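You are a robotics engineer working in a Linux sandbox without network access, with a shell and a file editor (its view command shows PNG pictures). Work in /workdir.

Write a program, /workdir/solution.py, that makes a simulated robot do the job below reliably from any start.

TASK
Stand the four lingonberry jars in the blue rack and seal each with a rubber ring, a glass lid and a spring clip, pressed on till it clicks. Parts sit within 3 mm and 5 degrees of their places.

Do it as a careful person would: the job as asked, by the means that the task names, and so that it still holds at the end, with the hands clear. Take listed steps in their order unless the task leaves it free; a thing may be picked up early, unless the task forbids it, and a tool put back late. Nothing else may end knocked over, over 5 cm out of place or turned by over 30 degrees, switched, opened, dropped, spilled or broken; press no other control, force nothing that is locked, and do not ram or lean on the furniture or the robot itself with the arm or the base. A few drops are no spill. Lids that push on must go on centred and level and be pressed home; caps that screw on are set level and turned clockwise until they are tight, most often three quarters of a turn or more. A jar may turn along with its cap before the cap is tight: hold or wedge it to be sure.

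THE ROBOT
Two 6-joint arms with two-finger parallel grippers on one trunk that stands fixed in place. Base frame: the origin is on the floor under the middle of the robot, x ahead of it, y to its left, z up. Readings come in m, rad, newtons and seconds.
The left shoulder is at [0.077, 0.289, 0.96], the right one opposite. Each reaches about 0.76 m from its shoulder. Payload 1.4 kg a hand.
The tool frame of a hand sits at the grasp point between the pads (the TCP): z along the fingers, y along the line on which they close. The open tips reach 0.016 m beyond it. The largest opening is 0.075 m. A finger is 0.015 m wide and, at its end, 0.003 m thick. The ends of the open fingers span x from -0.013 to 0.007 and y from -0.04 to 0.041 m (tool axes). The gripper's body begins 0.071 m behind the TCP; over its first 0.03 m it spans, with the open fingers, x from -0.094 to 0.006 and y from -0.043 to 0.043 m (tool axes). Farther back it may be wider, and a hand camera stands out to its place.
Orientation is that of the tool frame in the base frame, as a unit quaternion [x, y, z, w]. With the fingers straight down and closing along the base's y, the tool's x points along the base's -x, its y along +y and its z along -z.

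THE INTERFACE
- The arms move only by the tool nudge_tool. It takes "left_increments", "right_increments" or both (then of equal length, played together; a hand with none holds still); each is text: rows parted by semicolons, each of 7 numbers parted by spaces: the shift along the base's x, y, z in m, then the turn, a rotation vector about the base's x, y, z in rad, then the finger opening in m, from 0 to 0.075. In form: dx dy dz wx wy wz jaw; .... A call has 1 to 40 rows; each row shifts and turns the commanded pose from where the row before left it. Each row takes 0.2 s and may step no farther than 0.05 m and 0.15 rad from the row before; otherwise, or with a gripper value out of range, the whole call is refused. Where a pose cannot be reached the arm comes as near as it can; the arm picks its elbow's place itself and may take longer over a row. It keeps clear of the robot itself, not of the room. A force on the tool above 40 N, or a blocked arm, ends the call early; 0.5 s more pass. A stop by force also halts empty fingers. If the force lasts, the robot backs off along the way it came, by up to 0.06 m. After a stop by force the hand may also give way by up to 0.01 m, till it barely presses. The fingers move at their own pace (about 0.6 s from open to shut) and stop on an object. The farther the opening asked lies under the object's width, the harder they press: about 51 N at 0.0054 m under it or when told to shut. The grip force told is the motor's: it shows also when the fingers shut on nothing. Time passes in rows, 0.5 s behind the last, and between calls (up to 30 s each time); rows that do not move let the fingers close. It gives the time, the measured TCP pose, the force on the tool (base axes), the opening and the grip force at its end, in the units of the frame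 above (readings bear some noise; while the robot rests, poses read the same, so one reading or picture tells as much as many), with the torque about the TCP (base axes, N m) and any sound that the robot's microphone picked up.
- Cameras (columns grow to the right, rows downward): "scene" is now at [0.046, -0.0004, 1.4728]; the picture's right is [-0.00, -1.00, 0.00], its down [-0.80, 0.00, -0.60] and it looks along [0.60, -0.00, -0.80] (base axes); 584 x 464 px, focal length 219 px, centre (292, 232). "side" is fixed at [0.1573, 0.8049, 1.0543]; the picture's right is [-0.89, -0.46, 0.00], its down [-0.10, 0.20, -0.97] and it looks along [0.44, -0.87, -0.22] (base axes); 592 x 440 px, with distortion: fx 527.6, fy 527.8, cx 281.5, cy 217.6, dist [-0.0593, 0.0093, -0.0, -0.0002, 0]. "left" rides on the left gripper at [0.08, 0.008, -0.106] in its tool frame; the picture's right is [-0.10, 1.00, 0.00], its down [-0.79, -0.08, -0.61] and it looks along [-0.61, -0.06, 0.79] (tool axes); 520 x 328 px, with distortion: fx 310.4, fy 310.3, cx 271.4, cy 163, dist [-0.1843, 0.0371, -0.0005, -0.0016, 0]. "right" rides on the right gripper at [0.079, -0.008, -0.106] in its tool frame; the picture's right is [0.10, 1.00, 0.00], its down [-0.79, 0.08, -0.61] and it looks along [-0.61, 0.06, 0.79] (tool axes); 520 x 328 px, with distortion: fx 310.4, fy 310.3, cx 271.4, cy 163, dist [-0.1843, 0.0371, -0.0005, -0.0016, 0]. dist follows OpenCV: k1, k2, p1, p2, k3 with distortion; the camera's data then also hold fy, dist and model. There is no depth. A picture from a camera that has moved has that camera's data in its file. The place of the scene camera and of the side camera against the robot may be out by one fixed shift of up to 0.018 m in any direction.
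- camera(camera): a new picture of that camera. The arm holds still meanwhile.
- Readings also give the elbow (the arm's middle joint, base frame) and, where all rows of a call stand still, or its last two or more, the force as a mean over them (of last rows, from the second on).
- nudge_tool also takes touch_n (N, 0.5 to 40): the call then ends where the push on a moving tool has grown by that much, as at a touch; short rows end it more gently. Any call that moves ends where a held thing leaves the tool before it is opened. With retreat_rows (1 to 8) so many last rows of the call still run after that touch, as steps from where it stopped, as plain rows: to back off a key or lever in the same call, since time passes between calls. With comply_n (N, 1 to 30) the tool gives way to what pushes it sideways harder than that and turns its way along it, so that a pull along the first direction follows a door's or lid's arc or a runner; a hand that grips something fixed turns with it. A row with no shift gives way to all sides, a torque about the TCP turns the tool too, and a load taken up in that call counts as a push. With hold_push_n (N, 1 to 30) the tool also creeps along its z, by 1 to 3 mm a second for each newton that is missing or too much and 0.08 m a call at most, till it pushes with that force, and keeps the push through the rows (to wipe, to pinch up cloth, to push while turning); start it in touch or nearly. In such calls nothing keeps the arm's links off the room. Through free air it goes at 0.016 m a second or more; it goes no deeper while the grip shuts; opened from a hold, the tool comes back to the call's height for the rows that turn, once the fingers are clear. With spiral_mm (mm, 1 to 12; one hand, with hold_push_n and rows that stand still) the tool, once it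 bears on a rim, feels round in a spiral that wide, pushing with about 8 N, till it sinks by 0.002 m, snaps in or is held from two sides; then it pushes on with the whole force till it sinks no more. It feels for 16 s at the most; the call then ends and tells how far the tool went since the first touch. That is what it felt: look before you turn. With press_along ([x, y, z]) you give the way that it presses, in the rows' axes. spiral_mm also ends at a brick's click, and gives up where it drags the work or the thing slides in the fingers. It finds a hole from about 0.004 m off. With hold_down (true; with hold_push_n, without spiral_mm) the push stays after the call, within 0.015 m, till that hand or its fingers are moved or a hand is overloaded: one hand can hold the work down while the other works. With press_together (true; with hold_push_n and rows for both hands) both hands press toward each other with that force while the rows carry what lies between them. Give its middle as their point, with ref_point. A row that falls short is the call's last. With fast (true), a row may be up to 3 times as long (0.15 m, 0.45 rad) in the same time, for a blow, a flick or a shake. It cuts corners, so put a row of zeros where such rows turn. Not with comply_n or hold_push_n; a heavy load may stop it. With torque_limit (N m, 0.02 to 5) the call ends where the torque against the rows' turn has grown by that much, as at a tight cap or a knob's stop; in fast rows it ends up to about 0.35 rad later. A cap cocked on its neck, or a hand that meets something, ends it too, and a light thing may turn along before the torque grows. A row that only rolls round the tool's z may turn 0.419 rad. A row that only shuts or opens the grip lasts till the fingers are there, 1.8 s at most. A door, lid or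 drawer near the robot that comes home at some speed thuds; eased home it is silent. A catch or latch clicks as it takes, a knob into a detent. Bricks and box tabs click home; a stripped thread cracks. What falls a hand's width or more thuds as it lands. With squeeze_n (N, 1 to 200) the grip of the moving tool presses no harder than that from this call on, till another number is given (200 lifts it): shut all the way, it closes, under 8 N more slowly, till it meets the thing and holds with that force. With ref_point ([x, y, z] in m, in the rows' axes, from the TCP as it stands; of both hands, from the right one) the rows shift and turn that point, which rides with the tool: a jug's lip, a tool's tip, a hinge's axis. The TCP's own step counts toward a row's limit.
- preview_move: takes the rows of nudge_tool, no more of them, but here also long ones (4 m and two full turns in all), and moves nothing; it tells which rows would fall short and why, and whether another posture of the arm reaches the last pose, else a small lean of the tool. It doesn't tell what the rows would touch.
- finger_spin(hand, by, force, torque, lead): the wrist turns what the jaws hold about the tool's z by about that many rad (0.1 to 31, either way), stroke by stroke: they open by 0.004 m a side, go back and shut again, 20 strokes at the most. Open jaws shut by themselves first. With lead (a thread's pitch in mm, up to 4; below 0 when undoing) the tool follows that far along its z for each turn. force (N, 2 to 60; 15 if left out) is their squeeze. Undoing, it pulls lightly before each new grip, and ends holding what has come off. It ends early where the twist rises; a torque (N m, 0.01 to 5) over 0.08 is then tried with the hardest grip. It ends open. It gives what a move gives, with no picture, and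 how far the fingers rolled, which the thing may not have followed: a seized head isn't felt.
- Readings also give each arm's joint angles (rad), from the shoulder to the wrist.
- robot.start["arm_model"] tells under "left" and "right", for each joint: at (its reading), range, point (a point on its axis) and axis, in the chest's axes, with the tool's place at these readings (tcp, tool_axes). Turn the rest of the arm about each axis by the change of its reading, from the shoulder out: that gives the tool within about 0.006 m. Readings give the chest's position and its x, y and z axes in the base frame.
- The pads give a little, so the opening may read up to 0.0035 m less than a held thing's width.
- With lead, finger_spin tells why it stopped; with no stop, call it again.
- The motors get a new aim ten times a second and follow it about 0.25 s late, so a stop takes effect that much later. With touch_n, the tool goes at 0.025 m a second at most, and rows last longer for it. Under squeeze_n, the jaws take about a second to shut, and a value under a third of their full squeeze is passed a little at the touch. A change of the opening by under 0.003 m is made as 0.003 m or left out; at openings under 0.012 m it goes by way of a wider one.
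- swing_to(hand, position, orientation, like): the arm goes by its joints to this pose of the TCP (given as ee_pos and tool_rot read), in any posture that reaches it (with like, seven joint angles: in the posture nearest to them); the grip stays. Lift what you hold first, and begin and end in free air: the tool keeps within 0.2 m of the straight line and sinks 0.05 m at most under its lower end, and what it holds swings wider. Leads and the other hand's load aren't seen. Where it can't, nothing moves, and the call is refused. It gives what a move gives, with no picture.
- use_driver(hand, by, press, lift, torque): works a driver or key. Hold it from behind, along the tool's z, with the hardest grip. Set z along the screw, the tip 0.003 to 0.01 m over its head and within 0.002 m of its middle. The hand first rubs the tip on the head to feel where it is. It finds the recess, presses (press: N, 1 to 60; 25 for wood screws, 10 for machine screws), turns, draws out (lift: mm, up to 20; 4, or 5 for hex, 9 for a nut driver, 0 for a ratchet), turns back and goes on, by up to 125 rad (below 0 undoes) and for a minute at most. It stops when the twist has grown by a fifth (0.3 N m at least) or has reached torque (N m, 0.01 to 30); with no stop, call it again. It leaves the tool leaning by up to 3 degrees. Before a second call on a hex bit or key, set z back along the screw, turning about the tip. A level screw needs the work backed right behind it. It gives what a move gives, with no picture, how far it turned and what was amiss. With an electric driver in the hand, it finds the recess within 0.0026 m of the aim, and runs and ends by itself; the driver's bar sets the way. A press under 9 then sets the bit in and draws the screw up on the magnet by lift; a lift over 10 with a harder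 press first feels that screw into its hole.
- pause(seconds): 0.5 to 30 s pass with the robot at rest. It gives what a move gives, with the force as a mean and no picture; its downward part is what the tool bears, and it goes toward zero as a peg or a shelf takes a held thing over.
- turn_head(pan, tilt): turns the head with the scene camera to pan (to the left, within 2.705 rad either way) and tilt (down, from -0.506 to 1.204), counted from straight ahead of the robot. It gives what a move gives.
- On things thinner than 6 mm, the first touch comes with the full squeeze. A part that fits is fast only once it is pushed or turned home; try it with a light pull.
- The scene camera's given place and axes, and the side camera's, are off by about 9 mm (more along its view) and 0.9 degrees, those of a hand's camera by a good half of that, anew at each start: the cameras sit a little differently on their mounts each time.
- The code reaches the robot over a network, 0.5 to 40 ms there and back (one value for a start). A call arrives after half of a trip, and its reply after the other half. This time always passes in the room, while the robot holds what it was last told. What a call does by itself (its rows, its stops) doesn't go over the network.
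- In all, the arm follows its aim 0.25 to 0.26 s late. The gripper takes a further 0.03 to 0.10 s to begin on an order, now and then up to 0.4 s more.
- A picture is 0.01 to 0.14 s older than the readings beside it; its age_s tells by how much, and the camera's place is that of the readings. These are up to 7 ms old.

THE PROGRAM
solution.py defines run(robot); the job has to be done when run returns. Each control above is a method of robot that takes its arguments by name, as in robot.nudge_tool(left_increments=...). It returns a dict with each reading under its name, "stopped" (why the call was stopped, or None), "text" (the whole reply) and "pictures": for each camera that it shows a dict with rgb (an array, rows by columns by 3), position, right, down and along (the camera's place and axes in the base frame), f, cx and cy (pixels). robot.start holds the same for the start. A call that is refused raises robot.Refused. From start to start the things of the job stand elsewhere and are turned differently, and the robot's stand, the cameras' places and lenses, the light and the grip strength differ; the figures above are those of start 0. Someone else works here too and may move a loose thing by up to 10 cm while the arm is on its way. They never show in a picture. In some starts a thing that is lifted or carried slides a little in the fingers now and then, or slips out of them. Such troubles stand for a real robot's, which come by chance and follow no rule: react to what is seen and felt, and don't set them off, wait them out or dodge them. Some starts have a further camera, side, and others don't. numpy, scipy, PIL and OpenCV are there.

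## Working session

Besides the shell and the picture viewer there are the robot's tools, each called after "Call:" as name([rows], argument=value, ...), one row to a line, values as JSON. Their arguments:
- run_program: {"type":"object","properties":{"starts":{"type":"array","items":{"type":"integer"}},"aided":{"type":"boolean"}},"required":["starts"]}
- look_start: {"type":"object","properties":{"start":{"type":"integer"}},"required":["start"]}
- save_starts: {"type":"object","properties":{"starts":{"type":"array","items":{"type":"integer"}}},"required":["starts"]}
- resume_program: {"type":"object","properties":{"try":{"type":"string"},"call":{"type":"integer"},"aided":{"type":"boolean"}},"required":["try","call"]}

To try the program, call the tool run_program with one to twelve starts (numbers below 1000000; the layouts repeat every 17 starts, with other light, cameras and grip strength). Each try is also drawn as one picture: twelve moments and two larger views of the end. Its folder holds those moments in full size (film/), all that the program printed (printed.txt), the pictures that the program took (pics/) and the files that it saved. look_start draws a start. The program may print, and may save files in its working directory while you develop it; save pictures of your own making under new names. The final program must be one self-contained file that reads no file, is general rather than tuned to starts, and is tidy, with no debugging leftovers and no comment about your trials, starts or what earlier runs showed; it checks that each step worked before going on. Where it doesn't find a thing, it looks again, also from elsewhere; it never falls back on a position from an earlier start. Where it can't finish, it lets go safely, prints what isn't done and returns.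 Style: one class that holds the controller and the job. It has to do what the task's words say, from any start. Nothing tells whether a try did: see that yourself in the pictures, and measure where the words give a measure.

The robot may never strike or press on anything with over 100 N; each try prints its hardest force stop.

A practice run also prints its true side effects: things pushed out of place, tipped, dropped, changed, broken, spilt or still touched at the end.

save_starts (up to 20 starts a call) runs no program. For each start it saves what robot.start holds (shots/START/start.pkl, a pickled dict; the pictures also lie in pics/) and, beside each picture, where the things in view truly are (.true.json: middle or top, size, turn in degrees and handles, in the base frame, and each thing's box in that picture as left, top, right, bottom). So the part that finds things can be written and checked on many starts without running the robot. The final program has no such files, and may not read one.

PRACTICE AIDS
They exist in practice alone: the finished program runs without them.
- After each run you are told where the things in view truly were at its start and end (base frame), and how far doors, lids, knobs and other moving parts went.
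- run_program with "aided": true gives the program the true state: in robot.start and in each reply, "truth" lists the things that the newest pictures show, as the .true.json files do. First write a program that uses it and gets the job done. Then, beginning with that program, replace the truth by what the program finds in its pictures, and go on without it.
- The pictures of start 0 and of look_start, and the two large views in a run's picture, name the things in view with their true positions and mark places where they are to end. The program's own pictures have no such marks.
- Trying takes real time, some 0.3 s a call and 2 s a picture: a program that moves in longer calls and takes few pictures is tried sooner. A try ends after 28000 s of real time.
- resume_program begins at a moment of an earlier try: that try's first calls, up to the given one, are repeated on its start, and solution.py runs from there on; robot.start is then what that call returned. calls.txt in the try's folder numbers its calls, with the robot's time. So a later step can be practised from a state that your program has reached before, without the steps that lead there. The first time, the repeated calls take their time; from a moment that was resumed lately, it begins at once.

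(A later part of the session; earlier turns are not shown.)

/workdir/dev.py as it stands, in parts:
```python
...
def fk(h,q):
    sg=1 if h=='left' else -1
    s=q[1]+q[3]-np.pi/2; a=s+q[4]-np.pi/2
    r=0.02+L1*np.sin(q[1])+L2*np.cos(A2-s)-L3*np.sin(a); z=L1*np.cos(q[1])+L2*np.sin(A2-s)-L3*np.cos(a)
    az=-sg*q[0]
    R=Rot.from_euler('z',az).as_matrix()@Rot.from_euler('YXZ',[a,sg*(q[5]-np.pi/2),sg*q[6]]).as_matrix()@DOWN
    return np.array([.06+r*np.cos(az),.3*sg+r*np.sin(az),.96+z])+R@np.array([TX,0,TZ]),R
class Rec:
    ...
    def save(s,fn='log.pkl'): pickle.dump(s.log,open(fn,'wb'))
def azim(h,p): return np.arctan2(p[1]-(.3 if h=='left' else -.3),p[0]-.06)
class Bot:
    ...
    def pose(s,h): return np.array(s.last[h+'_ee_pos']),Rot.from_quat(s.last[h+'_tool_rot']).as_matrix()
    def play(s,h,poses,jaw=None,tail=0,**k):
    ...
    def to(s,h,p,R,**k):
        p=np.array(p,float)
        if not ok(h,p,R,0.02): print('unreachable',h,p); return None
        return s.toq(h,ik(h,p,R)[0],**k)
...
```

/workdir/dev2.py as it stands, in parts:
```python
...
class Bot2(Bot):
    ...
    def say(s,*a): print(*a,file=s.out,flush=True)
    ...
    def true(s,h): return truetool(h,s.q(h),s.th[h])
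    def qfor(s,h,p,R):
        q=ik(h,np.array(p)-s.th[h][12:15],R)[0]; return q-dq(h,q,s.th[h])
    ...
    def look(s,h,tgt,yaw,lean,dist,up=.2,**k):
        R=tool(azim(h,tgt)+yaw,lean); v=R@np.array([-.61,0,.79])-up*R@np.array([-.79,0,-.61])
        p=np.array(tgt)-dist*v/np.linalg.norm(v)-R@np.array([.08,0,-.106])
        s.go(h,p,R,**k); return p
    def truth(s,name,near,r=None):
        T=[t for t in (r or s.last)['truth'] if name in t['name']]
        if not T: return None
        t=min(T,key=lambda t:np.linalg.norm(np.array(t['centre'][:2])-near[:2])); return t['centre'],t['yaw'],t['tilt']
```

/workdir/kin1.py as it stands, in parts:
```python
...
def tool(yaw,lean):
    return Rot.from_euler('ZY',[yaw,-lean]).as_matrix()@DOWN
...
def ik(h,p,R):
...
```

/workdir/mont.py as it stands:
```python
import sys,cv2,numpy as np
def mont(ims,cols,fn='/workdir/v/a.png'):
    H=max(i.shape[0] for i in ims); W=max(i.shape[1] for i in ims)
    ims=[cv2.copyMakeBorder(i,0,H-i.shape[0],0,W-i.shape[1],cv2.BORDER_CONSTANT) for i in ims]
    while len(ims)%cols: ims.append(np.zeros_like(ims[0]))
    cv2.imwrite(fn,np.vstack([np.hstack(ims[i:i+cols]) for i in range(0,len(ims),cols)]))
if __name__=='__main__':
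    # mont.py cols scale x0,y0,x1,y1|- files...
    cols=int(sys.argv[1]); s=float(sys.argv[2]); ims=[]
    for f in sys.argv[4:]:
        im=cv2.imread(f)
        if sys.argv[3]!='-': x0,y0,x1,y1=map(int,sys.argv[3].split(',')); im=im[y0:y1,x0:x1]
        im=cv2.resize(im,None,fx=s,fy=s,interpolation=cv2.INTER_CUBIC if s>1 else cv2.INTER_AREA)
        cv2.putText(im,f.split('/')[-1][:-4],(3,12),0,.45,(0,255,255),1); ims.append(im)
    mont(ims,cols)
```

```bash
cd /workdir && python3 - <<'E'
import pickle,numpy as np
L=pickle.load(open('runs/008_start0/log.pkl','rb'))
n,k,r=L[20]; print(n,k); print(r['text']); print(r.get('truth'))
D=pickle.load(open('runs/009_start2/fr.pkl','rb'))
for j in (0,1,3,4,5,6):
    print(j,sorted(set(round(d[5][j]*1000) for d in D if d[0]=='left' and d[1]==.53))[:40])
E
cat runs/008_start0/out.txt | cut -c1-200; cat cal2.py
```

```text
nudge_tool {'right_increments': '-0.002985 -0.001571 0.001085 0.000000 0.000000 0.000000 0.000000'}
time_s: 19.8
left_ee_pos: [0.4231, -0.0156, 0.8365]
left_tool_rot: [0.503, 0.82, -0.139, 0.234]
left_contact_force: [0.9, 0.2, 1.9]
left_torque: [0.04, 0.02, 0.03]
left_gripper_width: 0.0751
left_grasp_force: 0.1
left_joint angles: [0.675, 0.613, 0.0, 1.651, 0.365, 1.36, -0.37]
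left_elbow: [0.1941, 0.193, 1.1761]
right_ee_pos: [0.4692, -0.1162, 0.8396]
right_tool_rot: [-0.224, 0.968, 0.033, 0.104]
right_contact_force: [0.3, -0.5, -1.6]
right_torque: [0.02, -0.03, 0.0]
right_gripper_width: 0.057
right_grasp_force: 25.3
right_joint angles: [0.415, 0.738, 0.0, 1.361, 0.826, 1.546, -0.037]
right_elbow: [0.2409, -0.2199, 1.1549]
right joints allow a turn about the tool's z of: [2.094, -1.047]
chest position: [-0.0002, 0.0, 0.9598]
chest axes: [[1.0, 0.0, 0.0], [0.0, 1.0, 0.0], [0.0, 0.0, 1.0]]
head pan, tilt: [-0.005, 0.934]
[{'name': 'preserving rack', 'centre': [0.513, -0.068, 0.759], 'size': [0.22, 0.22, 0.039], 'yaw': -87.0, 'tilt': 0, 'foot_top_z': [0.74, 0.779]}, {'name': 'lingonberry jar', 'centre': [0.678, 0.33, 0.768], 'size': [0.058, 0.058, 0.073], 'yaw': 80.0, 'tilt': 87, 'foot_top_z': [0.726, 0.81]}, {'name': 'rubber ring', 'centre': [0.56, 0.13, 0.767], 'size': [0.058, 0.058, 0.003], 'yaw': -90.0, 'tilt': 0, 'foot_top_z': [0.766, 0.769]}, {'name': 'glass lid', 'centre': [0.64, 0.208, 0.746], 'size': [0.056, 0.056, 0.013], 'yaw': -118.0, 'tilt': 0, 'foot_top_z': [0.74, 0.753]}, {'name': 'lingonberry jar', 'centre': [0.636, -0.449, 0.776], 'size': [0.058, 0.058, 0.073], 'yaw': 135.0, 'tilt': 0, 'foot_top_z': [0.74, 0.813]}, {'name': 'rubber ring', 'centre': [0.551, -0.249, 0.767], 'size': [0.058, 0.058, 0.003], 'yaw': -87.0, 'tilt': 0, 'foot_top_z': [0.766, 0.769]}, {'name': 'glass lid', 'centre': [0.578, -0.322, 0.756], 'size': [0.056, 0.056, 0.013], 'yaw': 74.0, 'tilt': 0, 'foot_top_z': [0.75, 0.763]}, {'name': 'lingonberry jar', 'centre': [0.392, 0.347, 0.786], 'size': [0.058, 0.058, 0.073], 'yaw': -90.0, 'tilt': 0, 'foot_top_z': [0.75, 0.823]}, {'name': 'rubber ring', 'centre': [0.39, 0.13, 0.767], 'size': [0.058, 0.058, 0.003], 'yaw':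 -90.0, 'tilt': 0, 'foot_top_z': [0.766, 0.769]}, {'name': 'glass lid', 'centre': [0.475, 0.33, 0.756], 'size': [0.056, 0.056, 0.013], 'yaw': -90.0, 'tilt': 0, 'foot_top_z': [0.75, 0.763]}, {'name': 'lingonberry jar', 'centre': [0.468, -0.12, 0.812], 'size': [0.058, 0.058, 0.073], 'yaw': -38.0, 'tilt': 0, 'foot_top_z': [0.775, 0.849]}, {'name': 'rubber ring', 'centre': [0.381, -0.259, 0.767], 'size': [0.058, 0.058, 0.003], 'yaw': -87.0, 'tilt': 0, 'foot_top_z': [0.766, 0.769]}, {'name': 'glass lid', 'centre': [0.478, -0.454, 0.756], 'size': [0.056, 0.056, 0.013], 'yaw': -87.0, 'tilt': 0, 'foot_top_z': [0.75, 0.763]}, {'name': 'spring clip', 'centre': [0.468, 0.217, 0.772], 'size': [0.064, 0.056, 0.045], 'yaw': 122.0, 'tilt': 0, 'foot_top_z': [0.75, 0.795]}, {'name': 'spring clip', 'centre': [0.472, -0.251, 0.772], 'size': [0.064, 0.056, 0.045], 'yaw': -62.0, 'tilt': 0, 'foot_top_z': [0.75, 0.795]}, {'name': 'spring clip', 'centre': [0.359, 0.205, 0.77], 'size': [0.064, 0.056, 0.045], 'yaw': -115.0, 'tilt': 12, 'foot_top_z': [0.739, 0.801]}]
0 [-515, -513, -511, -510, -508, -506, -504, -503, -501, -499, -496, -492, -487, -485, -483, -482, -480, -478, -476, -475, -473, -471]
1 [796, 799, 806, 808, 817, 819, 820, 822, 824, 826, 827, 829, 831, 833, 834, 838, 840, 841, 843, 845, 846, 848, 853, 855, 857, 859, 860]
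3 [962, 963, 970, 972, 974, 977, 979, 983, 984, 986, 988, 990, 991, 993, 995, 997, 1000, 1002, 1004, 1005, 1007, 1009, 1011, 1012, 1014, 1016, 1019, 1023, 1025, 1026, 1028, 1030, 1033, 1035, 1040, 1042, 1044, 1045, 1047, 1049]
4 [834, 836, 838, 840, 841, 843, 845, 846, 853, 855, 857, 859, 860, 862, 864, 866, 867, 869, 873, 874, 876, 878, 880, 881, 883, 885, 887, 888, 890, 892, 894, 899, 904, 909, 911, 913, 915, 916, 918, 920]
5 [1541, 1546, 1548, 1552, 1553, 1555, 1557, 1559, 1560, 1562, 1564, 1566, 1567, 1569, 1571, 1574, 1576, 1578, 1580, 1581]
6 [-31, -28, -26, -24, -23, -21, -19, -17, -16, -14, -12, -10, -9, -7, -5, -3, -2, 0, 2, 3]
 2.6 [ 0.4189 -0.0191  0.8429] [-62.4 -34.9   0.4] lag [-3.6 -1.4 -8.1] F [-0.2, -0.5, 2.6] w 0.0751 0.0  
   err [-0.2  3.5 -6.9]
   err [-0.5 -0.4  1.1]
   err [-0.2 -0.3  1.1]
jar at 7.3 [ 0.393  -0.4586  0.8139] [-25.3 -11.8  -0.4] lag [-0.6  3.3 -5.7] F [0.1, 0.5, 1.0] w 0.0751 0.0  
shut 9.4 [ 0.3929 -0.4587  0.8128] [-25.3 -11.9  -0.3] lag [-0.5  3.4 -4.7] F [0.1, -1.5, 2.5] w 0.057 25.5  
   truth jar ([0.393, -0.458, 0.787], -87.0, 0)
lift 11.7 [ 0.3884 -0.4559  0.8791] [-25.4  -9.9  -0.4] lag [ 4.3  0.3 14. ] F [-2.4, 0.5, -5.6] w 0.057 24.8  
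   truth jar ([0.387, -0.455, 0.852], -87.0, 2)
   truth jar ([0.466, -0.123, 0.872], -38.0, 0)
   err [ 1.1  1.3 -3.5]
   err [1.9 0.6 1. ]
   err [2.4 1.3 4. ]
   err [-3.  -1.6  1.1]
   err [-3.1 -1.6  0.7]
hover 20.5 [ 0.46   -0.1214  0.8333] [ 23.8 -10.   -0. ] lag [3.4 1.5 9.2] F [5.9, 2.3, -3.4] w 0.057 25.6  
   truth jar ([0.46, -0.123, 0.806], -38.0, 2)
  down 21.2 [ 0.4593 -0.1218  0.83  ] [23.8 -9.9 -0. ] lag [4.1 1.9 7.5] F [4.3, 1.2, -1.8] w 0.057 24.9  
   truth jar ([0.459, -0.123, 0.804], -38.0, 2)
  down 22.0 [ 0.4594 -0.1221  0.8271] [ 23.8 -10.2  -0.1] lag [4.  2.2 5.4] F [2.6, 1.0, -1.3] w 0.057 24.7  
   truth jar ([0.46, -0.123, 0.801], -38.0, 2)
  down 22.7 [ 0.4604 -0.1215  0.8251] [ 23.8 -10.6  -0. ] lag [3.  1.6 2.4] F [0.8, 1.3, -0.8] w 0.057 24.9  
   truth jar ([0.461, -0.123, 0.799], -38.0, 1)
  down 23.4 [ 0.4606 -0.1217  0.8242] [ 23.8 -10.8   0.1] lag [ 2.8  1.8 -1.7] F [4.3, 1.7, 2.4] w 0.057 24.8  
   truth jar ([0.461, -0.123, 0.798], -38.0, 1)
  down 24.1 [ 0.462  -0.1211  0.8234] [ 23.8 -11.2   0.1] lag [ 1.3  1.2 -5.9] F [3.7, 1.7, 2.0] w 0.057 25.5  
   truth jar ([0.462, -0.122, 0.797], -38.0, 3)
  down 24.9 [ 0.4667 -0.1194  0.8211] [ 23.7 -12.5  -0.1] lag [-3.4 -0.5 -8.7] F [3.8, 1.5, 2.2] w 0.057 25.4  
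   truth jar ([0.465, -0.121, 0.795], -38.0, 8)
  down 25.6 [ 0.4688 -0.1183  0.8183] [ 23.8 -12.9  -0.1] lag [ -5.6  -1.6 -11. ] F [1.7, 0.3, 0.4] w 0.057 25.1  
   truth jar ([0.467, -0.121, 0.793], -38.0, 9)
  down 26.3 [ 0.4711 -0.1186  0.8129] [ 23.7 -13.5  -0.2] lag [ -7.9  -1.3 -10.6] F [5.3, 2.4, 2.5] w 0.057 25.3  
   truth jar ([0.469, -0.12, 0.787], -38.0, 8)
  down 27.0 [ 0.4707 -0.118   0.8124] [ 23.8 -13.5  -0.2] lag [ -7.5  -1.9 -15.1] F [2.6, 0.9, 4.4] w 0.057 25.4  
   truth jar ([0.469, -0.12, 0.787], -38.0, 8)
  down 27.8 [ 0.4706 -0.1179  0.8119] [ 23.8 -13.5  -0.2] lag [ -7.4  -2.  -19.6] F [-0.7, 0.0, 7.9] w 0.057 25.2  
   truth jar ([0.469, -0.12, 0.787], -38.0, 8)
open 29.8 [ 0.471  -0.1184  0.8115] [ 23.7 -12.7  -0.2] lag [-2.6  0.  -5.4] F [-4.6, -1.3, 1.0] w 0.0751 0.0  
   truth jar ([0.465, -0.121, 0.784], -38.0, 0)
   err [-2.3 -1.  -4.8]
   err [ 0.3  0.2 -0.3]
   err [-0.1  0.2 -2.7]
   err [1.2 0.3 1.4]
ring at 37.5 [ 0.3798 -0.2594  0.7771] [  7.5 -11.8  -0.3] lag [-0.5 -0.2 -4.6] F [-1.1, -0.1, 0.6] w 0.0751 0.1  
shut 40.1 [ 0.3799 -0.259   0.7761] [  7.5 -11.8  -0.3] lag [-0.6 -0.6 -3.6] F [-2.6, 0.1, 2.6] w 0.0567 10.5  
   truth ring ([0.382, -0.258, 0.768], -88.0, 0)
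lift 43.4 [ 0.374  -0.2602  0.8839] [ 7.3 -9.7 -0.2] lag [2.2 0.3 5.4] F [-3.9, 0.0, -3.0] w 0.02 0.0  
   truth ring ([0.38, -0.258, 0.769], -90.0, 5)
   truth ring ([0.472, -0.251, 0.772], -62.0, 0)
# offline calibration for dev: joint offsets + compliance, mount from fingers
from vis0 import *
from dev import *
J6=[0,1,3,4,5,6]
def frames(h,q):
    sg=1 if h=='left' else -1
    s=q[1]+q[3]-np.pi/2; a=s+q[4]-np.pi/2; az=-sg*q[0]; Rz=Rot.from_euler('z',az).as_matrix(); b=np.array([.06,.3*sg,.96])
    p1=np.array([.02,0,0]); p3=p1+L1*np.array([np.sin(q[1]),0,np.cos(q[1])]); p4=p3+L2*np.array([np.cos(A2-s),0,np.sin(A2-s)]); p5=p4-L3*np.array([np.sin(a),0,np.cos(a)])
    p,R=fk(h,q); y=Rz[:,1]
    P=np.array([b,b+Rz@p1,b+Rz@p3,b+Rz@p4,b+Rz@p5,b+Rz@p5])
    A=np.array([[0,0,-sg],y,y,y,sg*Rz@np.array([np.cos(a),0,-np.sin(a)]),-sg*R[:,2]])
    return P,A,p,R
def grav(h,q):
    P,A,p,R=frames(h,q)
    ms=[(1.3,(P[1]+P[2])/2,1),(1.0,(P[2]+P[3])/2,2),(.45,P[4],3),(.9,P[4]+R@np.array([0,0,.06]),5)]
    return np.array([sum(m*np.cross(c-P[j],[0,0,-9.81])@A[j] for m,c,l in ms if l>=j) for j in range(6)])
def dq(h,q,th):
    o=np.zeros(7); o[J6]=th[:6]+th[6:12]*grav(h,q)/10; return o
def truetool(h,q,th):
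    p,R=fk(h,q+dq(h,q,th)); return p+th[12:15],R
MOUNT={('005_start0','left'):[-8.1,.4,12.1,-1.1,.1,.3],('005_start0','right'):[-4.1,-1.9,14.4,-.4,.8,-.3],('005_start1','left'):[-4,-3.9,-2.5,.1,-.2,.2],('005_start1','right'):[-6.3,.1,12.7,-.2,0,.1]}
def truecam(h,pic,r,th):
    c=Cam(pic); p=np.array(r[h+'_ee_pos']); R=Rot.from_quat(r[h+'_tool_rot']).as_matrix()
    q=ik(h,p,R)[0]; pt,Rt=truetool(h,q,th)
    cR=Rot.from_rotvec(th[18:21]).as_matrix()@R.T@c.R; cc=R.T@(c.c-p)+th[15:18]
    c.R=Rt@cR; c.c=pt+Rt@cc; return c
if __name__=='__main__':
  V=pickle.load(open('cal0.pkl','rb')); out={}
  for (run,h),m in MOUNT.items():
    W=[v for v in V if v['run']==run and v['h']==h]; m=np.array(m)*np.r_[[1e-3]*3,[1/57.3]*3]
    def res(th):
        o=[]
        for v in W:
            r=v['r']; c=v['cam']; p=np.array(r[h+'_ee_pos']); R=Rot.from_quat(r[h+'_tool_rot']).as_matrix(); pt,Rt=truetool(h,ik(h,p,R)[0],th)
            cR=Rt@Rot.from_rotvec(th[18:21]).as_matrix()@R.T@c.R; cc=pt+Rt@(R.T@(c.c-p)+th[15:18]); t=c.moved(v['x'])
            w=Rot.from_matrix(t.R@cR.T).as_rotvec(); o.append(np.r_[(t.c-cc+np.cross(w,np.r_[v['rk'][:2],.75]-cc))/.0007,w/.003])
        return np.r_[np.ravel(o),th[:6]/.03,th[6:12]/.06,th[12:15]/.003,(th[15:18]-m[:3])/.0005,(th[18:]-m[3:])/.003]
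    s=least_squares(res,np.zeros(21)); out[run[4:],h]=s.x; print(run,h,(s.x*1e3).round(1),s.fun[:-21].reshape(-1,6).std(0).round(2))
  pickle.dump(out,open('cal2.pkl','wb'))
```

```bash
cd /workdir && cat > solution.py <<'E'
import sys; sys.path.insert(0,'/workdir')
from dev import *
def run(robot):
    rec=Rec(robot); b=Bot(rec); rng=np.random.default_rng(2); out=[]
    H=('left','right')
    def both(Q):
        k={}
        for h in H:
            rows=[]; p0,R0=b.cmd[h]
            for q in Q[h]:
                p,R=fk(h,q); rows.append(' '.join(f'{v:.6f}' for v in [*(p-p0),*Rot.from_matrix(R@R0.T).as_rotvec(),.075])); p0,R0=p,R
            b.cmd[h]=(p0,R0); k[h+'_increments']=';'.join(rows)
        b.last=rec.nudge_tool(**k)
    D=np.array([.005,.018,0,-.012,.011,.009,.007])
    alt=lambda n:(-1.)**np.arange(n)
    M={'none':[],'f12':alt(12)*np.linspace(2,.3,12),'f20':alt(20)*np.linspace(2.2,.3,20),'f8':alt(8)*np.linspace(1.8,.6,8),
       's16':np.repeat(alt(8)*np.linspace(1.6,.5,8),2),'s28':np.repeat(alt(14)*np.linspace(1.6,.4,14),2)}
    try:
        for r_,le in((.33,.2),(.53,.45)):
            base={}
            for h,sg in(('left',1),('right',-1)):
                p=np.array([.06+r_*np.cos(.5),sg*(.3+r_*np.sin(.5)),.90]); b.to(h,p,tool(azim(h,p),le)); base[h]=ik(h,*b.cmd[h])[0]
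            for i in range(12):
              for m,w in M.items():
                Q={}
                for h in H:
                    q=base[h]+rng.uniform(-1,1,7)*np.abs(D)*2
                    Q[h]=[q,q]+[q+D*a for a in w]+[q]
                t=time.time(); both(Q)
                for h in H: out.append((h,r_,m,Q[h][-1],np.array(b.last[h+'_joint angles']),b.pose(h),b.cmd[h],b.last[h+'_contact_force'],b.last['time_s'],time.time()-t))
    finally: pickle.dump(out,open('fr.pkl','wb'))
E
```

```text
(no output)
```

Call:
run_program(starts=[2], aided=true)

```text
start 2: the program ran to its end; ended at 574 s after 148 calls; force stops 0; side effects: none; picture: runs/010_start2/film.png
truly, at the start (base frame, m): preserving rack middle [0.43, 0.096, 0.759], turned -98.0 degrees; lingonberry jar middle [0.557, 0.508, 0.786], turned -81.0 degrees; rubber ring middle [0.553, 0.289, 0.767], turned -93.0 degrees; glass lid middle [0.539, 0.41, 0.756], turned 178.0 degrees; lingonberry jar middle [0.573, -0.301, 0.786], turned -111.0 degrees; rubber ring middle [0.56, -0.1, 0.767], turned -90.0 degrees; glass lid middle [0.619, -0.207, 0.753], turned 161.0 degrees; lingonberry jar middle [0.358, 0.506, 0.786], turned 0.0 degrees; rubber ring middle [0.383, 0.298, 0.767], turned -93.0 degrees; glass lid middle [0.479, 0.493, 0.756], turned -93.0 degrees; lingonberry jar middle [0.384, -0.411, 0.768], turned -173.0 degrees; rubber ring middle [0.39, -0.1, 0.767], turned -90.0 degrees; glass lid middle [0.475, -0.3, 0.756], turned -90.0 degrees; spring clip middle [0.474, 0.293, 0.772], turned -93.0 degrees; spring clip middle [0.439, -0.212, 0.772], turned 176.0 degrees; spring clip middle [0.354, 0.42, 0.77], turned -73.0 degrees
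truly, at the end (base frame, m): preserving rack middle [0.43, 0.096, 0.759], turned -98.0 degrees; lingonberry jar middle [0.557, 0.508, 0.786], turned -81.0 degrees; rubber ring middle [0.553, 0.289, 0.767], turned -93.0 degrees; glass lid middle [0.539, 0.41, 0.756], turned 178.0 degrees; lingonberry jar middle [0.573, -0.301, 0.786], turned -111.0 degrees; rubber ring middle [0.56, -0.1, 0.767], turned -90.0 degrees; glass lid middle [0.619, -0.207, 0.753], turned 161.0 degrees; lingonberry jar middle [0.358, 0.506, 0.786], turned 0.0 degrees; rubber ring middle [0.383, 0.298, 0.767], turned -93.0 degrees; glass lid middle [0.479, 0.493, 0.756], turned -93.0 degrees; lingonberry jar middle [0.384, -0.411, 0.768], turned -173.0 degrees; rubber ring middle [0.39, -0.1, 0.767], turned -90.0 degrees; glass lid middle [0.475, -0.3, 0.756], turned -90.0 degrees; spring clip middle [0.474, 0.293, 0.772], turned -93.0 degrees; spring clip middle [0.439, -0.212, 0.772], turned 176.0 degrees; spring clip middle [0.354, 0.42, 0.77], turned -73.0 degrees
```

```bash
cd /workdir && cat > an3.py <<'E'
import pickle,numpy as np,sys
from dev import *
D=pickle.load(open(sys.argv[1],'rb'))
for m in dict.fromkeys(d[2] for d in D):
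  print(m,'real',np.mean([d[9] for d in D if d[2]==m]).round(2))
  for h,r in [(h,r) for h in('left','right') for r in(.33,.53)]:
    S=[d for d in D if d[0]==h and d[1]==r and d[2]==m]
    e=np.array([d[3]-d[4] for d in S])[:,[0,1,3,4,5,6]]*1000; p=np.array([d[6][0]-d[5][0] for d in S])*1000
    print('  ',h[0],r,'mean',e.mean(0).round(1),'sd',e.std(0).round(1),'p',p.mean(0).round(1),p.std(0).round(1))
E
python3 an3.py runs/010_start2/fr.pkl
```

```text
none real 1.12
   l 0.33 mean [ 1.8 -8.3  0.9 -3.1  0.2  0.1] sd [ 4.  11.6  7.4  7.3  6.5  5. ] p [ 1.1 -0.1  2.3] [3.1 2.3 3.3]
   l 0.53 mean [ 2.3 -8.2  3.9  1.7  0.2 -2.7] sd [ 3.  15.  11.9  7.7  7.4  5.2] p [-0.2 -1.4  2.9] [3.2 2.6 8.1]
   r 0.33 mean [-0.9 -4.3 -2.4 -3.  -2.6 -2.1] sd [ 4.4 10.7  8.5  7.3  8.7  6. ] p [ 1.4 -0.8  1.9] [2.7 2.4 3.3]
   r 0.53 mean [-0.2  0.9 -2.9 -3.8  0.6  2.7] sd [ 3.8 14.9 12.5  5.3  6.9  6.1] p [ 1.4 -0.9  0.9] [2.3 2.4 7.5]
f12 real 2.88
   l 0.33 mean [ 1.6 -4.4 -0.7  1.5 -2.1 -0.2] sd [2.1 2.5 2.2 1.5 1.9 1.6] p [ 0.5 -0.6  1.5] [0.5 0.5 0.4]
   l 0.53 mean [ 2.2 -9.5  6.9 -1.7  0.1 -0.8] sd [1.4 4.5 5.3 3.1 2.7 2.4] p [-0.1 -1.2  2.9] [0.6 0.5 1.4]
   r 0.33 mean [ 0.5 -1.9 -1.9  0.1  1.1  0.6] sd [1.2 2.  2.1 2.7 1.8 2. ] p [ 0.7 -0.3  1. ] [0.6 0.5 0.5]
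   r 0.53 mean [ 0.8  2.5 -1.9 -4.5 -0.3  0.7] sd [1.2 3.2 4.8 3.6 1.7 1.5] p [ 1.5 -0.2 -0.4] [0.5 0.6 1.8]
f20 real 4.18
   l 0.33 mean [ 1.8 -3.9 -1.7  3.2 -1.5 -0.6] sd [0.9 2.1 1.8 2.3 1.2 1.5] p [ 0.4 -0.8  1.6] [0.5 0.3 0.5]
   l 0.53 mean [  2.2 -10.    6.7  -1.6   1.   -0.7] sd [1.4 3.5 6.7 3.9 1.6 1.8] p [-0.2 -1.1  3.1] [0.7 1.  2.6]
   r 0.33 mean [ 0.4 -1.6 -1.8 -1.2  0.4 -0.2] sd [2.  1.5 2.6 1.6 1.6 2.4] p [ 0.9 -0.4  1. ] [0.7 0.7 0.5]
   r 0.53 mean [ 0.4  2.9 -7.1 -1.  -0.2  1.3] sd [1.5 3.  4.5 2.5 1.8 2.4] p [ 1.8 -0.6  1. ] [0.7 0.5 2.2]
f8 real 2.38
   l 0.33 mean [ 1.8 -4.4 -2.1  3.7 -1.3 -0.1] sd [1.1 2.  2.7 2.7 2.1 1.9] p [ 0.3 -0.7  1.9] [0.6 0.3 0.6]
   l 0.53 mean [ 1.7 -7.9  6.  -1.9 -1.5 -1.6] sd [1.7 2.  4.4 4.7 2.  1.9] p [ 0.1 -1.1  2.4] [0.6 0.8 0.9]
   r 0.33 mean [-0.  -2.1 -1.9 -0.5 -0.7 -1.1] sd [1.6 2.8 3.3 2.6 2.  2.1] p [ 0.8 -0.5  1.2] [0.9 0.7 0.4]
   r 0.53 mean [ 0.5  0.9 -8.9 -0.8 -0.2  1.5] sd [1.4 4.1 5.8 4.5 2.4 1.8] p [ 2.1 -0.7  2.5] [0.8 0.7 2.2]
s16 real 3.53
   l 0.33 mean [ 2.3 -4.4 -0.1  1.  -0.5 -0.5] sd [1.2 2.8 2.7 2.7 1.6 1.4] p [ 0.4 -0.7  1.5] [0.5 0.6 0.6]
   l 0.53 mean [ 1.2 -9.8  6.  -0.8 -0.4 -1.9] sd [1.6 3.6 8.4 5.2 2.5 1.3] p [-0.4 -1.   3.1] [0.7 0.7 1.9]
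   r 0.33 mean [-0.7 -1.2 -2.1 -0.7 -1.3 -0.9] sd [1.4 1.8 2.4 1.8 1.8 1.8] p [ 0.7 -0.5  0.9] [0.5 0.5 0.5]
   r 0.53 mean [ -0.3   1.4 -11.   -0.3  -0.7   1.7] sd [1.5 4.4 4.6 3.8 2.1 1.8] p [ 2.4 -1.3  2.8] [0.7 0.8 2.3]
s28 real 5.49
   l 0.33 mean [ 2.2 -5.  -0.3  0.9 -0.3  0.8] sd [1.3 3.  3.4 2.3 1.6 1.9] p [ 0.7 -0.6  1.7] [0.6 0.6 0.6]
   l 0.53 mean [ 1.6 -9.1  5.5 -0.7 -0.5 -2. ] sd [0.7 4.2 5.9 4.2 1.4 1.3] p [-0. -1.  3.] [0.8 0.5 2.3]
   r 0.33 mean [ 0.9 -0.4 -2.7 -0.   1.1 -0.1] sd [1.3 2.3 2.8 2.  2.  1.2] p [ 1.  -0.4  0.9] [0.8 0.5 0.5]
   r 0.53 mean [ 0.4  1.7 -6.3 -3.9 -0.2  1.8] sd [1.2 2.7 6.3 4.2 1.4 1.5] p [ 2.3 -0.8  1.4] [0.8 0.8 1.3]
```

```bash
cd /workdir && cat > dev3.py <<'E'
from dev2 import *
import os
BAND=np.array([.005,.018,0,-.012,.011,.009,.007])
class Bot3(Bot2):
    def __init__(s,robot,start):
        super().__init__(robot,start); s.bias={h:np.zeros(7) for h in s.jaw}; s.aim={}
        fn=f'/workdir/ck/{start}_{robot.start["time_s"]:.1f}.pkl'; s.startno=start
        if robot.start['time_s']>0: s.cmd,s.jaw,s.bias,s.aim=pickle.load(open(fn,'rb'))
    def ck(s,tag):
        os.makedirs('/workdir/ck',exist_ok=True); pickle.dump((s.cmd,s.jaw,s.bias,s.aim),open(f'/workdir/ck/{s.startno}_{s.last["time_s"]:.1f}.pkl','wb')); s.say('CK',tag,len(s.r.log)-1,s.last['time_s'])
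    def q(s,h): return np.array(s.last[h+'_joint angles'])*.6+.4*ik(h,*s.pose(h))[0]
    def band(s,h,q):
        b=BAND.copy(); r=np.linalg.norm(fk(h,q)[0][:2]-[.06,.3 if h=='left' else -.3]); b[1]=.016+.035*max(r-.3,0)
        p0=fk(h,q)[0]; J=lambda j:(fk(h,q+np.eye(7)[j]*1e-4)[0]-p0)*1e4
        b[5]*=-np.sign(J(0)@J(5)); b[4]*=-np.sign(J(4)@(J(1)*b[1]+J(3)*b[3]))
        return b
    def go(s,h,p,R,**k):
        s.aim[h]=(np.array(p,float),R); s.toq(h,s.qfor(h,p,R)+s.bias[h],**k)
    def glide(s,h,p=None,R=None,d=None,step=.004,amp=1.15,fade=(1.7,1.5,1.3,1.15,1.,.85,.7),learn=True,**k):
        p0,R0=s.aim[h]; p=p0+d if d is not None else (p0 if p is None else np.array(p,float)); R=R0 if R is None else R
        w=Rot.from_matrix(R@R0.T).as_rotvec(); n=int(max(np.ceil(np.linalg.norm(p-p0)/step),np.ceil(np.linalg.norm(w)/.08)))
        Q=[s.qfor(h,p0+(p-p0)*i/n,Rot.from_rotvec(w*i/n).as_matrix()@R0) for i in range(1,n+1)]
        q=s.qfor(h,p,R); b=s.band(h,q); A=[amp]*n+list(fade)+[0]; Q+=[q]*(len(fade)+1)
        s.play(h,[fk(h,x+s.bias[h]+b*a*(-1)**i) for i,(x,a) in enumerate(zip(Q,A))],**k); s.aim[h]=(p,R)
        if learn and not s.last['stopped']: s.bias[h]=s.bias[h]+.8*(q-s.q(h))
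    def show(s,h,tag=''):
        r=s.last; p,R=s.true(h)
        s.say(tag,r['time_s'],np.round(p,4),np.round(Rot.from_matrix(R@DOWN).as_euler('ZYX',degrees=True),1),'err',np.round((p-s.aim[h][0])*1000,1),'F',r[h+'_contact_force'],'w',r[h+'_gripper_width'],r[h+'_grasp_force'],r['stopped'] or '',[l for l in r['text'].split('\n') if not l.startswith(('left_','right_','time','chest','head','left joints','right joints'))] or '')
    def grip(s,h,jaw,**k): s.play(h,[s.cmd[h]],jaw=jaw,**k)
E
cat > solution.py <<'E'
import sys; sys.path.insert(0,'/workdir')
from dev3 import *
Z=np.array([0,0,1.])
def run(robot):
    rec=Rec(robot); b=Bot3(rec,0); h='right'
    try:
        T=lambda n,p:(b.truth(n,p))
        def st(tag,n,p): b.show(h,tag); b.say('     ',n,T(n,p))
        rk=np.array([.513,-.068,0]); a=np.radians(-87); well=rk+Rot.from_euler('z',a).apply([.05,-.05,0]); b.say('well',well)
        b.look('left',np.r_[well[:2],.80],0,.6,.15); b.cam('left')
        le=.2; jar=np.array([.393,-.458,.813]); R=tool(azim(h,jar),le)
        b.go(h,jar+Z*.06,R); b.glide(h); b.cam(h); b.glide(h,jar,step=.015); st('jar',"jar",jar)
        b.grip(h,0,squeeze_n=25); b.glide(h,d=Z*.07,step=.02,fade=(),learn=False); st('lift','jar',jar)
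        w=np.r_[well[:2],.811]; R=tool(azim(h,w),le)
        b.go(h,w+Z*.07,R); b.glide(h,w+Z*.022,step=.015); st('hover','jar',w); b.glide(h); st('hover','jar',w)
        e=well-np.array(T('jar',w)[0]); e[2]=0; b.glide(h,d=e); st('hover','jar',w)
        b.glide(h,d=-Z*.022,learn=False); st('down','jar',w); b.grip(h,.075); st('open','jar',w); b.glide(h,d=Z*.06,step=.02,fade=(),learn=False); b.cam(h); b.cam('left')
        ring=np.array([.381,-.259,.7675]); R=tool(azim(h,ring),le); g=R@np.array([.002,0,.011])
        b.go(h,ring-g+Z*.07,R); b.glide(h,ring-g+Z*.02,step=.015); b.cam(h); b.glide(h,ring-g); st('ring','ring',ring); b.cam(h)
        b.ck('at ring')
        b.grip(h,0,squeeze_n=12); st('shut','ring',ring); b.cam(h)
        for i in range(3):
            b.glide(h,d=Z*.004,step=.002,fade=(1.1,1,.8),learn=False); st('lift','ring',ring)
        b.cam(h)
        b.glide(h,d=Z*.08,step=.02,fade=(),learn=False); st('lift','ring',ring)
        R=tool(azim(h,w),le); g=R@np.array([.002,0,.011]); top=np.r_[well[:2],.8205]
        b.go(h,top-g+Z*.04,R); b.glide(h,top-g+Z*.008,step=.015); b.glide(h); st('hover','ring',top); b.cam(h); b.cam('left'); b.play(h,[b.cmd[h]]); b.say(T('jar',top),T('ring',top))
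        b.ck('ring above')
    finally: rec.save()
E
```

```text
(no output)
```

Call:
run_program(starts=[0], aided=true)

```text
start 0: the program crashed; ended at 15 s after 11 calls; force stops 0; side effects: preserve jar3 is still touched; picture: runs/011_start0/film.png
truly, at the start (base frame, m): preserving rack middle [0.513, -0.068, 0.759], turned -87.0 degrees; lingonberry jar middle [0.678, 0.33, 0.768], turned 80.0 degrees; rubber ring middle [0.56, 0.13, 0.767], turned -90.0 degrees; glass lid middle [0.64, 0.208, 0.746], turned -118.0 degrees; lingonberry jar middle [0.636, -0.449, 0.776], turned 135.0 degrees; rubber ring middle [0.551, -0.249, 0.767], turned -87.0 degrees; glass lid middle [0.578, -0.322, 0.756], turned 74.0 degrees; lingonberry jar middle [0.392, 0.347, 0.786], turned -90.0 degrees; rubber ring middle [0.39, 0.13, 0.767], turned -90.0 degrees; glass lid middle [0.475, 0.33, 0.756], turned -90.0 degrees; lingonberry jar middle [0.393, -0.459, 0.786], turned -87.0 degrees; rubber ring middle [0.381, -0.259, 0.767], turned -87.0 degrees; glass lid middle [0.478, -0.454, 0.756], turned -87.0 degrees; spring clip middle [0.468, 0.217, 0.772], turned 122.0 degrees; spring clip middle [0.472, -0.251, 0.772], turned -62.0 degrees; spring clip middle [0.359, 0.205, 0.77], turned -115.0 degrees
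truly, at the end (base frame, m): preserving rack middle [0.513, -0.068, 0.759], turned -87.0 degrees; lingonberry jar middle [0.678, 0.33, 0.768], turned 80.0 degrees; rubber ring middle [0.56, 0.13, 0.767], turned -90.0 degrees; glass lid middle [0.64, 0.208, 0.746], turned -118.0 degrees; lingonberry jar middle [0.636, -0.449, 0.776], turned 135.0 degrees; rubber ring middle [0.551, -0.249, 0.767], turned -87.0 degrees; glass lid middle [0.578, -0.322, 0.756], turned 74.0 degrees; lingonberry jar middle [0.392, 0.347, 0.786], turned -90.0 degrees; rubber ring middle [0.39, 0.13, 0.767], turned -90.0 degrees; glass lid middle [0.475, 0.33, 0.756], turned -90.0 degrees; lingonberry jar middle [0.49, -0.216, 0.859], turned -49.0 degrees; rubber ring middle [0.381, -0.259, 0.767], turned -87.0 degrees; glass lid middle [0.478, -0.454, 0.756], turned -87.0 degrees; spring clip middle [0.468, 0.217, 0.772], turned 122.0 degrees; spring clip middle [0.472, -0.251, 0.772], turned -62.0 degrees; spring clip middle [0.359, 0.205, 0.77], turned -115.0 degrees
   ! ['right hand out of reach, approached as far as the arm can: row 9 (row 9: the arm would meet the other arm; short by 0.03 m and 0.07 rad)']
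   ! ['right hand out of reach, approached as far as the arm can: row 1 (row 1: the arm would meet the other arm; short by 0.017 m and 0.017 rad)']
Traceback (most recent call last):
  File "solution.py", line 15, in run
    b.go(h,w+Z*.07,R); b.glide(h,w+Z*.022,step=.015); st('hover','jar',w); b.glide(h); st('hover','jar',w)
                                                                           ~~~~~~~^^^
  File "/workdir/dev3.py", line 24, in glide
    s.play(h,[fk(h,x+s.bias[h]+b*a*(-1)**i) for i,(x,a) in enumerate(zip(Q,A))],**k); s.aim[h]=(p,R)
    ~~~~~~^^^^^^^^^^^^^^^^^^^^^^^^^^^^^^^^^^^^^^^^^^^^^^^^^^^^^^^^^^^^^^^^^^^^^^^^^^
  File "/workdir/dev.py", line 34, in play
    s.last=s.r.nudge_tool(**{h+'_increments':';'.join(rows[i:i+40])},**k)
           ~~~~~~~~~~~~~~^^^^^^^^^^^^^^^^^^^^^^^^^^^^^^^^^^^^^^^^^^^^^^^^
  File "/workdir/dev.py", line 19, in g
    r=f(**k); s.log.append((name,k,r)); return r
Refused: row 1 steps farther than a row can; nothing moved
```

```bash
cd /workdir && sed -i "s/b.look('left',np.r_\[well\[:2\],.80\],0,.6,.15)/b.look('left',np.r_[well[:2],.80],0,.6,.235,up=.1)/" solution.py && cat runs/011_start0/out.txt
```

```text
well [ 0.4657 -0.1205  0.    ]
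jar 9.0 [ 0.393 -0.459  0.813] [-25.4 -11.6   0.1] err [-0. -1.  0.] F [0.1, 0.6, 0.3] w 0.0751 0.1  
      jar ([0.393, -0.459, 0.786], -87.0, 0)
lift 12.0 [ 0.3896 -0.4569  0.8746] [-25.5 -10.3  -0. ] err [-3.4  1.1 -8.4] F [-3.9, 2.2, -4.5] w 0.057 25.5  
      jar ([0.389, -0.454, 0.848], -87.0, 1)
hover 15.1 [ 0.4875 -0.2113  0.8842] [ 13.6 -12.8  -3.2] err [ 21.8 -90.8  51.2] F [-5.3, -6.7, -1.9] w 0.057 25.2  ['right hand out of reach, approached as far as the arm can: row 1 (row 1: the arm would meet the other arm; short by 0.017 m and 0.017 rad)']
      jar ([0.49, -0.216, 0.859], -49.0, 4)
```

Call:
run_program(starts=[0], aided=true)

```text
start 0: the program ran to its end; ended at 42 s after 35 calls; force stops 0; side effects: none; picture: runs/012_start0/film.png
truly, at the start (base frame, m): preserving rack middle [0.513, -0.068, 0.759], turned -87.0 degrees; lingonberry jar middle [0.678, 0.33, 0.768], turned 80.0 degrees; rubber ring middle [0.56, 0.13, 0.767], turned -90.0 degrees; glass lid middle [0.64, 0.208, 0.746], turned -118.0 degrees; lingonberry jar middle [0.636, -0.449, 0.776], turned 135.0 degrees; rubber ring middle [0.551, -0.249, 0.767], turned -87.0 degrees; glass lid middle [0.578, -0.322, 0.756], turned 74.0 degrees; lingonberry jar middle [0.392, 0.347, 0.786], turned -90.0 degrees; rubber ring middle [0.39, 0.13, 0.767], turned -90.0 degrees; glass lid middle [0.475, 0.33, 0.756], turned -90.0 degrees; lingonberry jar middle [0.393, -0.459, 0.786], turned -87.0 degrees; rubber ring middle [0.381, -0.259, 0.767], turned -87.0 degrees; glass lid middle [0.478, -0.454, 0.756], turned -87.0 degrees; spring clip middle [0.468, 0.217, 0.772], turned 122.0 degrees; spring clip middle [0.472, -0.251, 0.772], turned -62.0 degrees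; spring clip middle [0.359, 0.205, 0.77], turned -115.0 degrees
truly, at the end (base frame, m): preserving rack middle [0.513, -0.068, 0.759], turned -87.0 degrees; lingonberry jar middle [0.678, 0.33, 0.768], turned 80.0 degrees; rubber ring middle [0.56, 0.13, 0.767], turned -90.0 degrees; glass lid middle [0.64, 0.208, 0.746], turned -118.0 degrees; lingonberry jar middle [0.636, -0.449, 0.776], turned 135.0 degrees; rubber ring middle [0.544, -0.248, 0.767], turned -86.0 degrees; glass lid middle [0.572, -0.32, 0.756], turned 74.0 degrees; lingonberry jar middle [0.392, 0.347, 0.786], turned -90.0 degrees; rubber ring middle [0.39, 0.13, 0.767], turned -90.0 degrees; glass lid middle [0.475, 0.33, 0.756], turned -90.0 degrees; lingonberry jar middle [0.466, -0.122, 0.784], turned -37.0 degrees; rubber ring middle [0.374, -0.268, 0.766], turned -97.0 degrees; glass lid middle [0.474, -0.453, 0.756], turned -86.0 degrees; spring clip middle [0.468, 0.217, 0.772], turned 122.0 degrees; spring clip middle [0.467, -0.251, 0.772], turned -61.0 degrees; spring clip middle [0.359, 0.205, 0.77], turned -115.0 degrees
   ! ['right hand out of reach, approached as far as the arm can: row 5 (row 5: the arm would meet the other arm; short by 0.008 m and 0.035 rad)']
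   ! ['right hand out of reach, approached as far as the arm can: row 1 (row 1: the arm would meet the other arm; short by 0.012 m and 0.035 rad)']
   ! ['right hand out of reach, approached as far as the arm can: row 1 (row 1: the arm would meet the other arm; short by 0.008 m and 0.017 rad)']
   ! ['right hand out of reach, approached as far as the arm can: row 1 (row 1: the arm would meet the other arm; short by 0.012 m and 0.017 rad)']
   ! ['stopped in row 5 (right hand): the held thing left the tool; the commanded pose is now the measured one']
   ! ['stopped in row 5 (right hand): the held thing left the tool; the commanded pose is now the measured one']
   ! ['right hand out of reach, approached as far as the arm can: row 1 (row 1: the arm would meet the other arm; short by 0.013 m and 0.017 rad)']
   ! ['right hand out of reach, approached as far as the arm can: row 1 (row 1: the arm would meet the other arm; short by 0.013 m and 0.052 rad)']
```

```bash
cd /workdir && cut -c1-170 runs/012_start0/out.txt; python3 mont.py 3 1.2 - runs/012_start0/pics/0*_{left,right}.png; ls runs/012_start0/pics/*.png
```

```text
well [ 0.4657 -0.1205  0.    ]
jar 9.0 [ 0.3927 -0.4576  0.8128] [-25.2 -11.5   0.3] err [-0.3  0.4 -0.2] F [2.4, -0.9, 1.1] w 0.0751 0.1  
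      jar ([0.393, -0.459, 0.786], -87.0, 0)
lift 12.0 [ 0.39   -0.4564  0.8747] [-25.6 -10.5  -0.1] err [-3.   1.6 -8.3] F [-3.9, 1.5, -4.5] w 0.057 24.9  
      jar ([0.39, -0.456, 0.848], -87.0, 1)
hover 16.1 [ 0.4652 -0.1209  0.8339] [ 23.6 -11.1  -0.2] err [-0.5 -0.3  0.9] F [4.4, 2.2, -0.4] w 0.057 25.0  ['right hand out of reach, approached as far as the arm can
      jar ([0.467, -0.121, 0.808], -38.0, 1)
hover 16.8 [ 0.4649 -0.1204  0.8338] [ 23.7 -11.1  -0.2] err [-0.7  0.1  0.8] F [0.4, -0.1, 0.3] w 0.057 25.3  ['right hand out of reach, approached as far as the arm can
      jar ([0.467, -0.121, 0.808], -38.0, 1)
hover 17.5 [ 0.4649 -0.1204  0.8338] [ 23.7 -11.1  -0.2] err [ 0.5 -0.4  0.8] F [-0.3, 0.2, -0.2] w 0.057 24.7  ['right hand out of reach, approached as far as the arm ca
      jar ([0.466, -0.121, 0.808], -38.0, 1)
down 18.2 [ 0.4649 -0.1205  0.8337] [ 23.7 -11.1  -0.2] err [ 0.5 -0.4 22.7] F [0.9, 0.6, 0.4] w 0.057 25.4  ['right hand out of reach, approached as far as the arm can: 
      jar ([0.466, -0.121, 0.808], -38.0, 1)
open 19.2 [ 0.4648 -0.1203  0.8337] [ 23.7 -11.1  -0.1] err [ 0.5 -0.3 22.7] F [-1.3, -0.6, -0.2] w 0.0751 0.1  
      jar ([0.466, -0.122, 0.784], -37.0, 0)
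ring 28.3 [ 0.3782 -0.2592  0.7847] [  7.3 -11.2  -0.1] err [-2.6 -0.2  6. ] F [-0.9, 1.3, 0.4] w 0.0751 0.0  
      ring ([0.381, -0.259, 0.767], -87.0, 0)
CK at ring 22 28.3
shut 30.3 [ 0.379  -0.2591  0.7848] [  7.4 -11.4  -0.3] err [-1.7 -0.1  6.1] F [0.0, 0.3, 0.9] w 0.0564 11.9  
      ring ([0.382, -0.258, 0.767], -90.0, 0)
lift 32.0 [ 0.3795 -0.2598  0.7841] [  7.3 -11.5  -0.2] err [-1.3 -0.8  1.5] F [2.4, 0.3, 0.8] w 0.0432 3.9 stopped in row 5 (right hand): the held thing left the tool; t
      ring ([0.38, -0.266, 0.767], -90.0, 32)
lift 34.0 [ 0.3797 -0.2589  0.7815] [  7.8 -12.8   0. ] err [-1.1  0.1 -5.2] F [-2.2, -1.2, 14.0] w 0.0432 14.2  
      ring ([0.38, -0.266, 0.767], -89.0, 31)
lift 35.9 [ 0.3797 -0.2583  0.7816] [  8.  -12.9   0.1] err [-1.   0.8 -9. ] F [-2.9, -1.2, 11.4] w 0.0432 14.0  
      ring ([0.379, -0.267, 0.766], -94.0, 32)
lift 37.8 [ 0.3851 -0.2579  0.8456] [  8.  -12.8   0.4] err [  4.3   1.2 -25.1] F [-0.4, 0.0, -1.1] w 0.0319 0.1 stopped in row 5 (right hand): the held thing left the to
      ring ([0.374, -0.268, 0.766], -97.0, 31)
hover 41.7 [ 0.4709 -0.1171  0.8409] [ 24.4 -13.2   0.6] err [5.5 3.5 1.3] F [-3.0, -1.6, 1.2] w 0.0 39.4  ['right hand out of reach, approached as far as the arm can: ro
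      ring ([0.467, -0.251, 0.772], -61.0, 0)
([0.466, -0.122, 0.784], -37.0, 0) ([0.467, -0.251, 0.772], -61.0, 0)
CK ring above 35 42.5
runs/012_start0/pics/000_left.png
runs/012_start0/pics/000_right.png
runs/012_start0/pics/000_scene.png
runs/012_start0/pics/000_side.png
runs/012_start0/pics/002_left.png
runs/012_start0/pics/006_right.png
runs/012_start0/pics/019_right.png
runs/012_start0/pics/020_left.png
runs/012_start0/pics/024_right.png
runs/012_start0/pics/026_right.png
runs/012_start0/pics/029_right.png
runs/012_start0/pics/034_right.png
runs/012_start0/pics/040_right.png
runs/012_start0/pics/041_left.png
```

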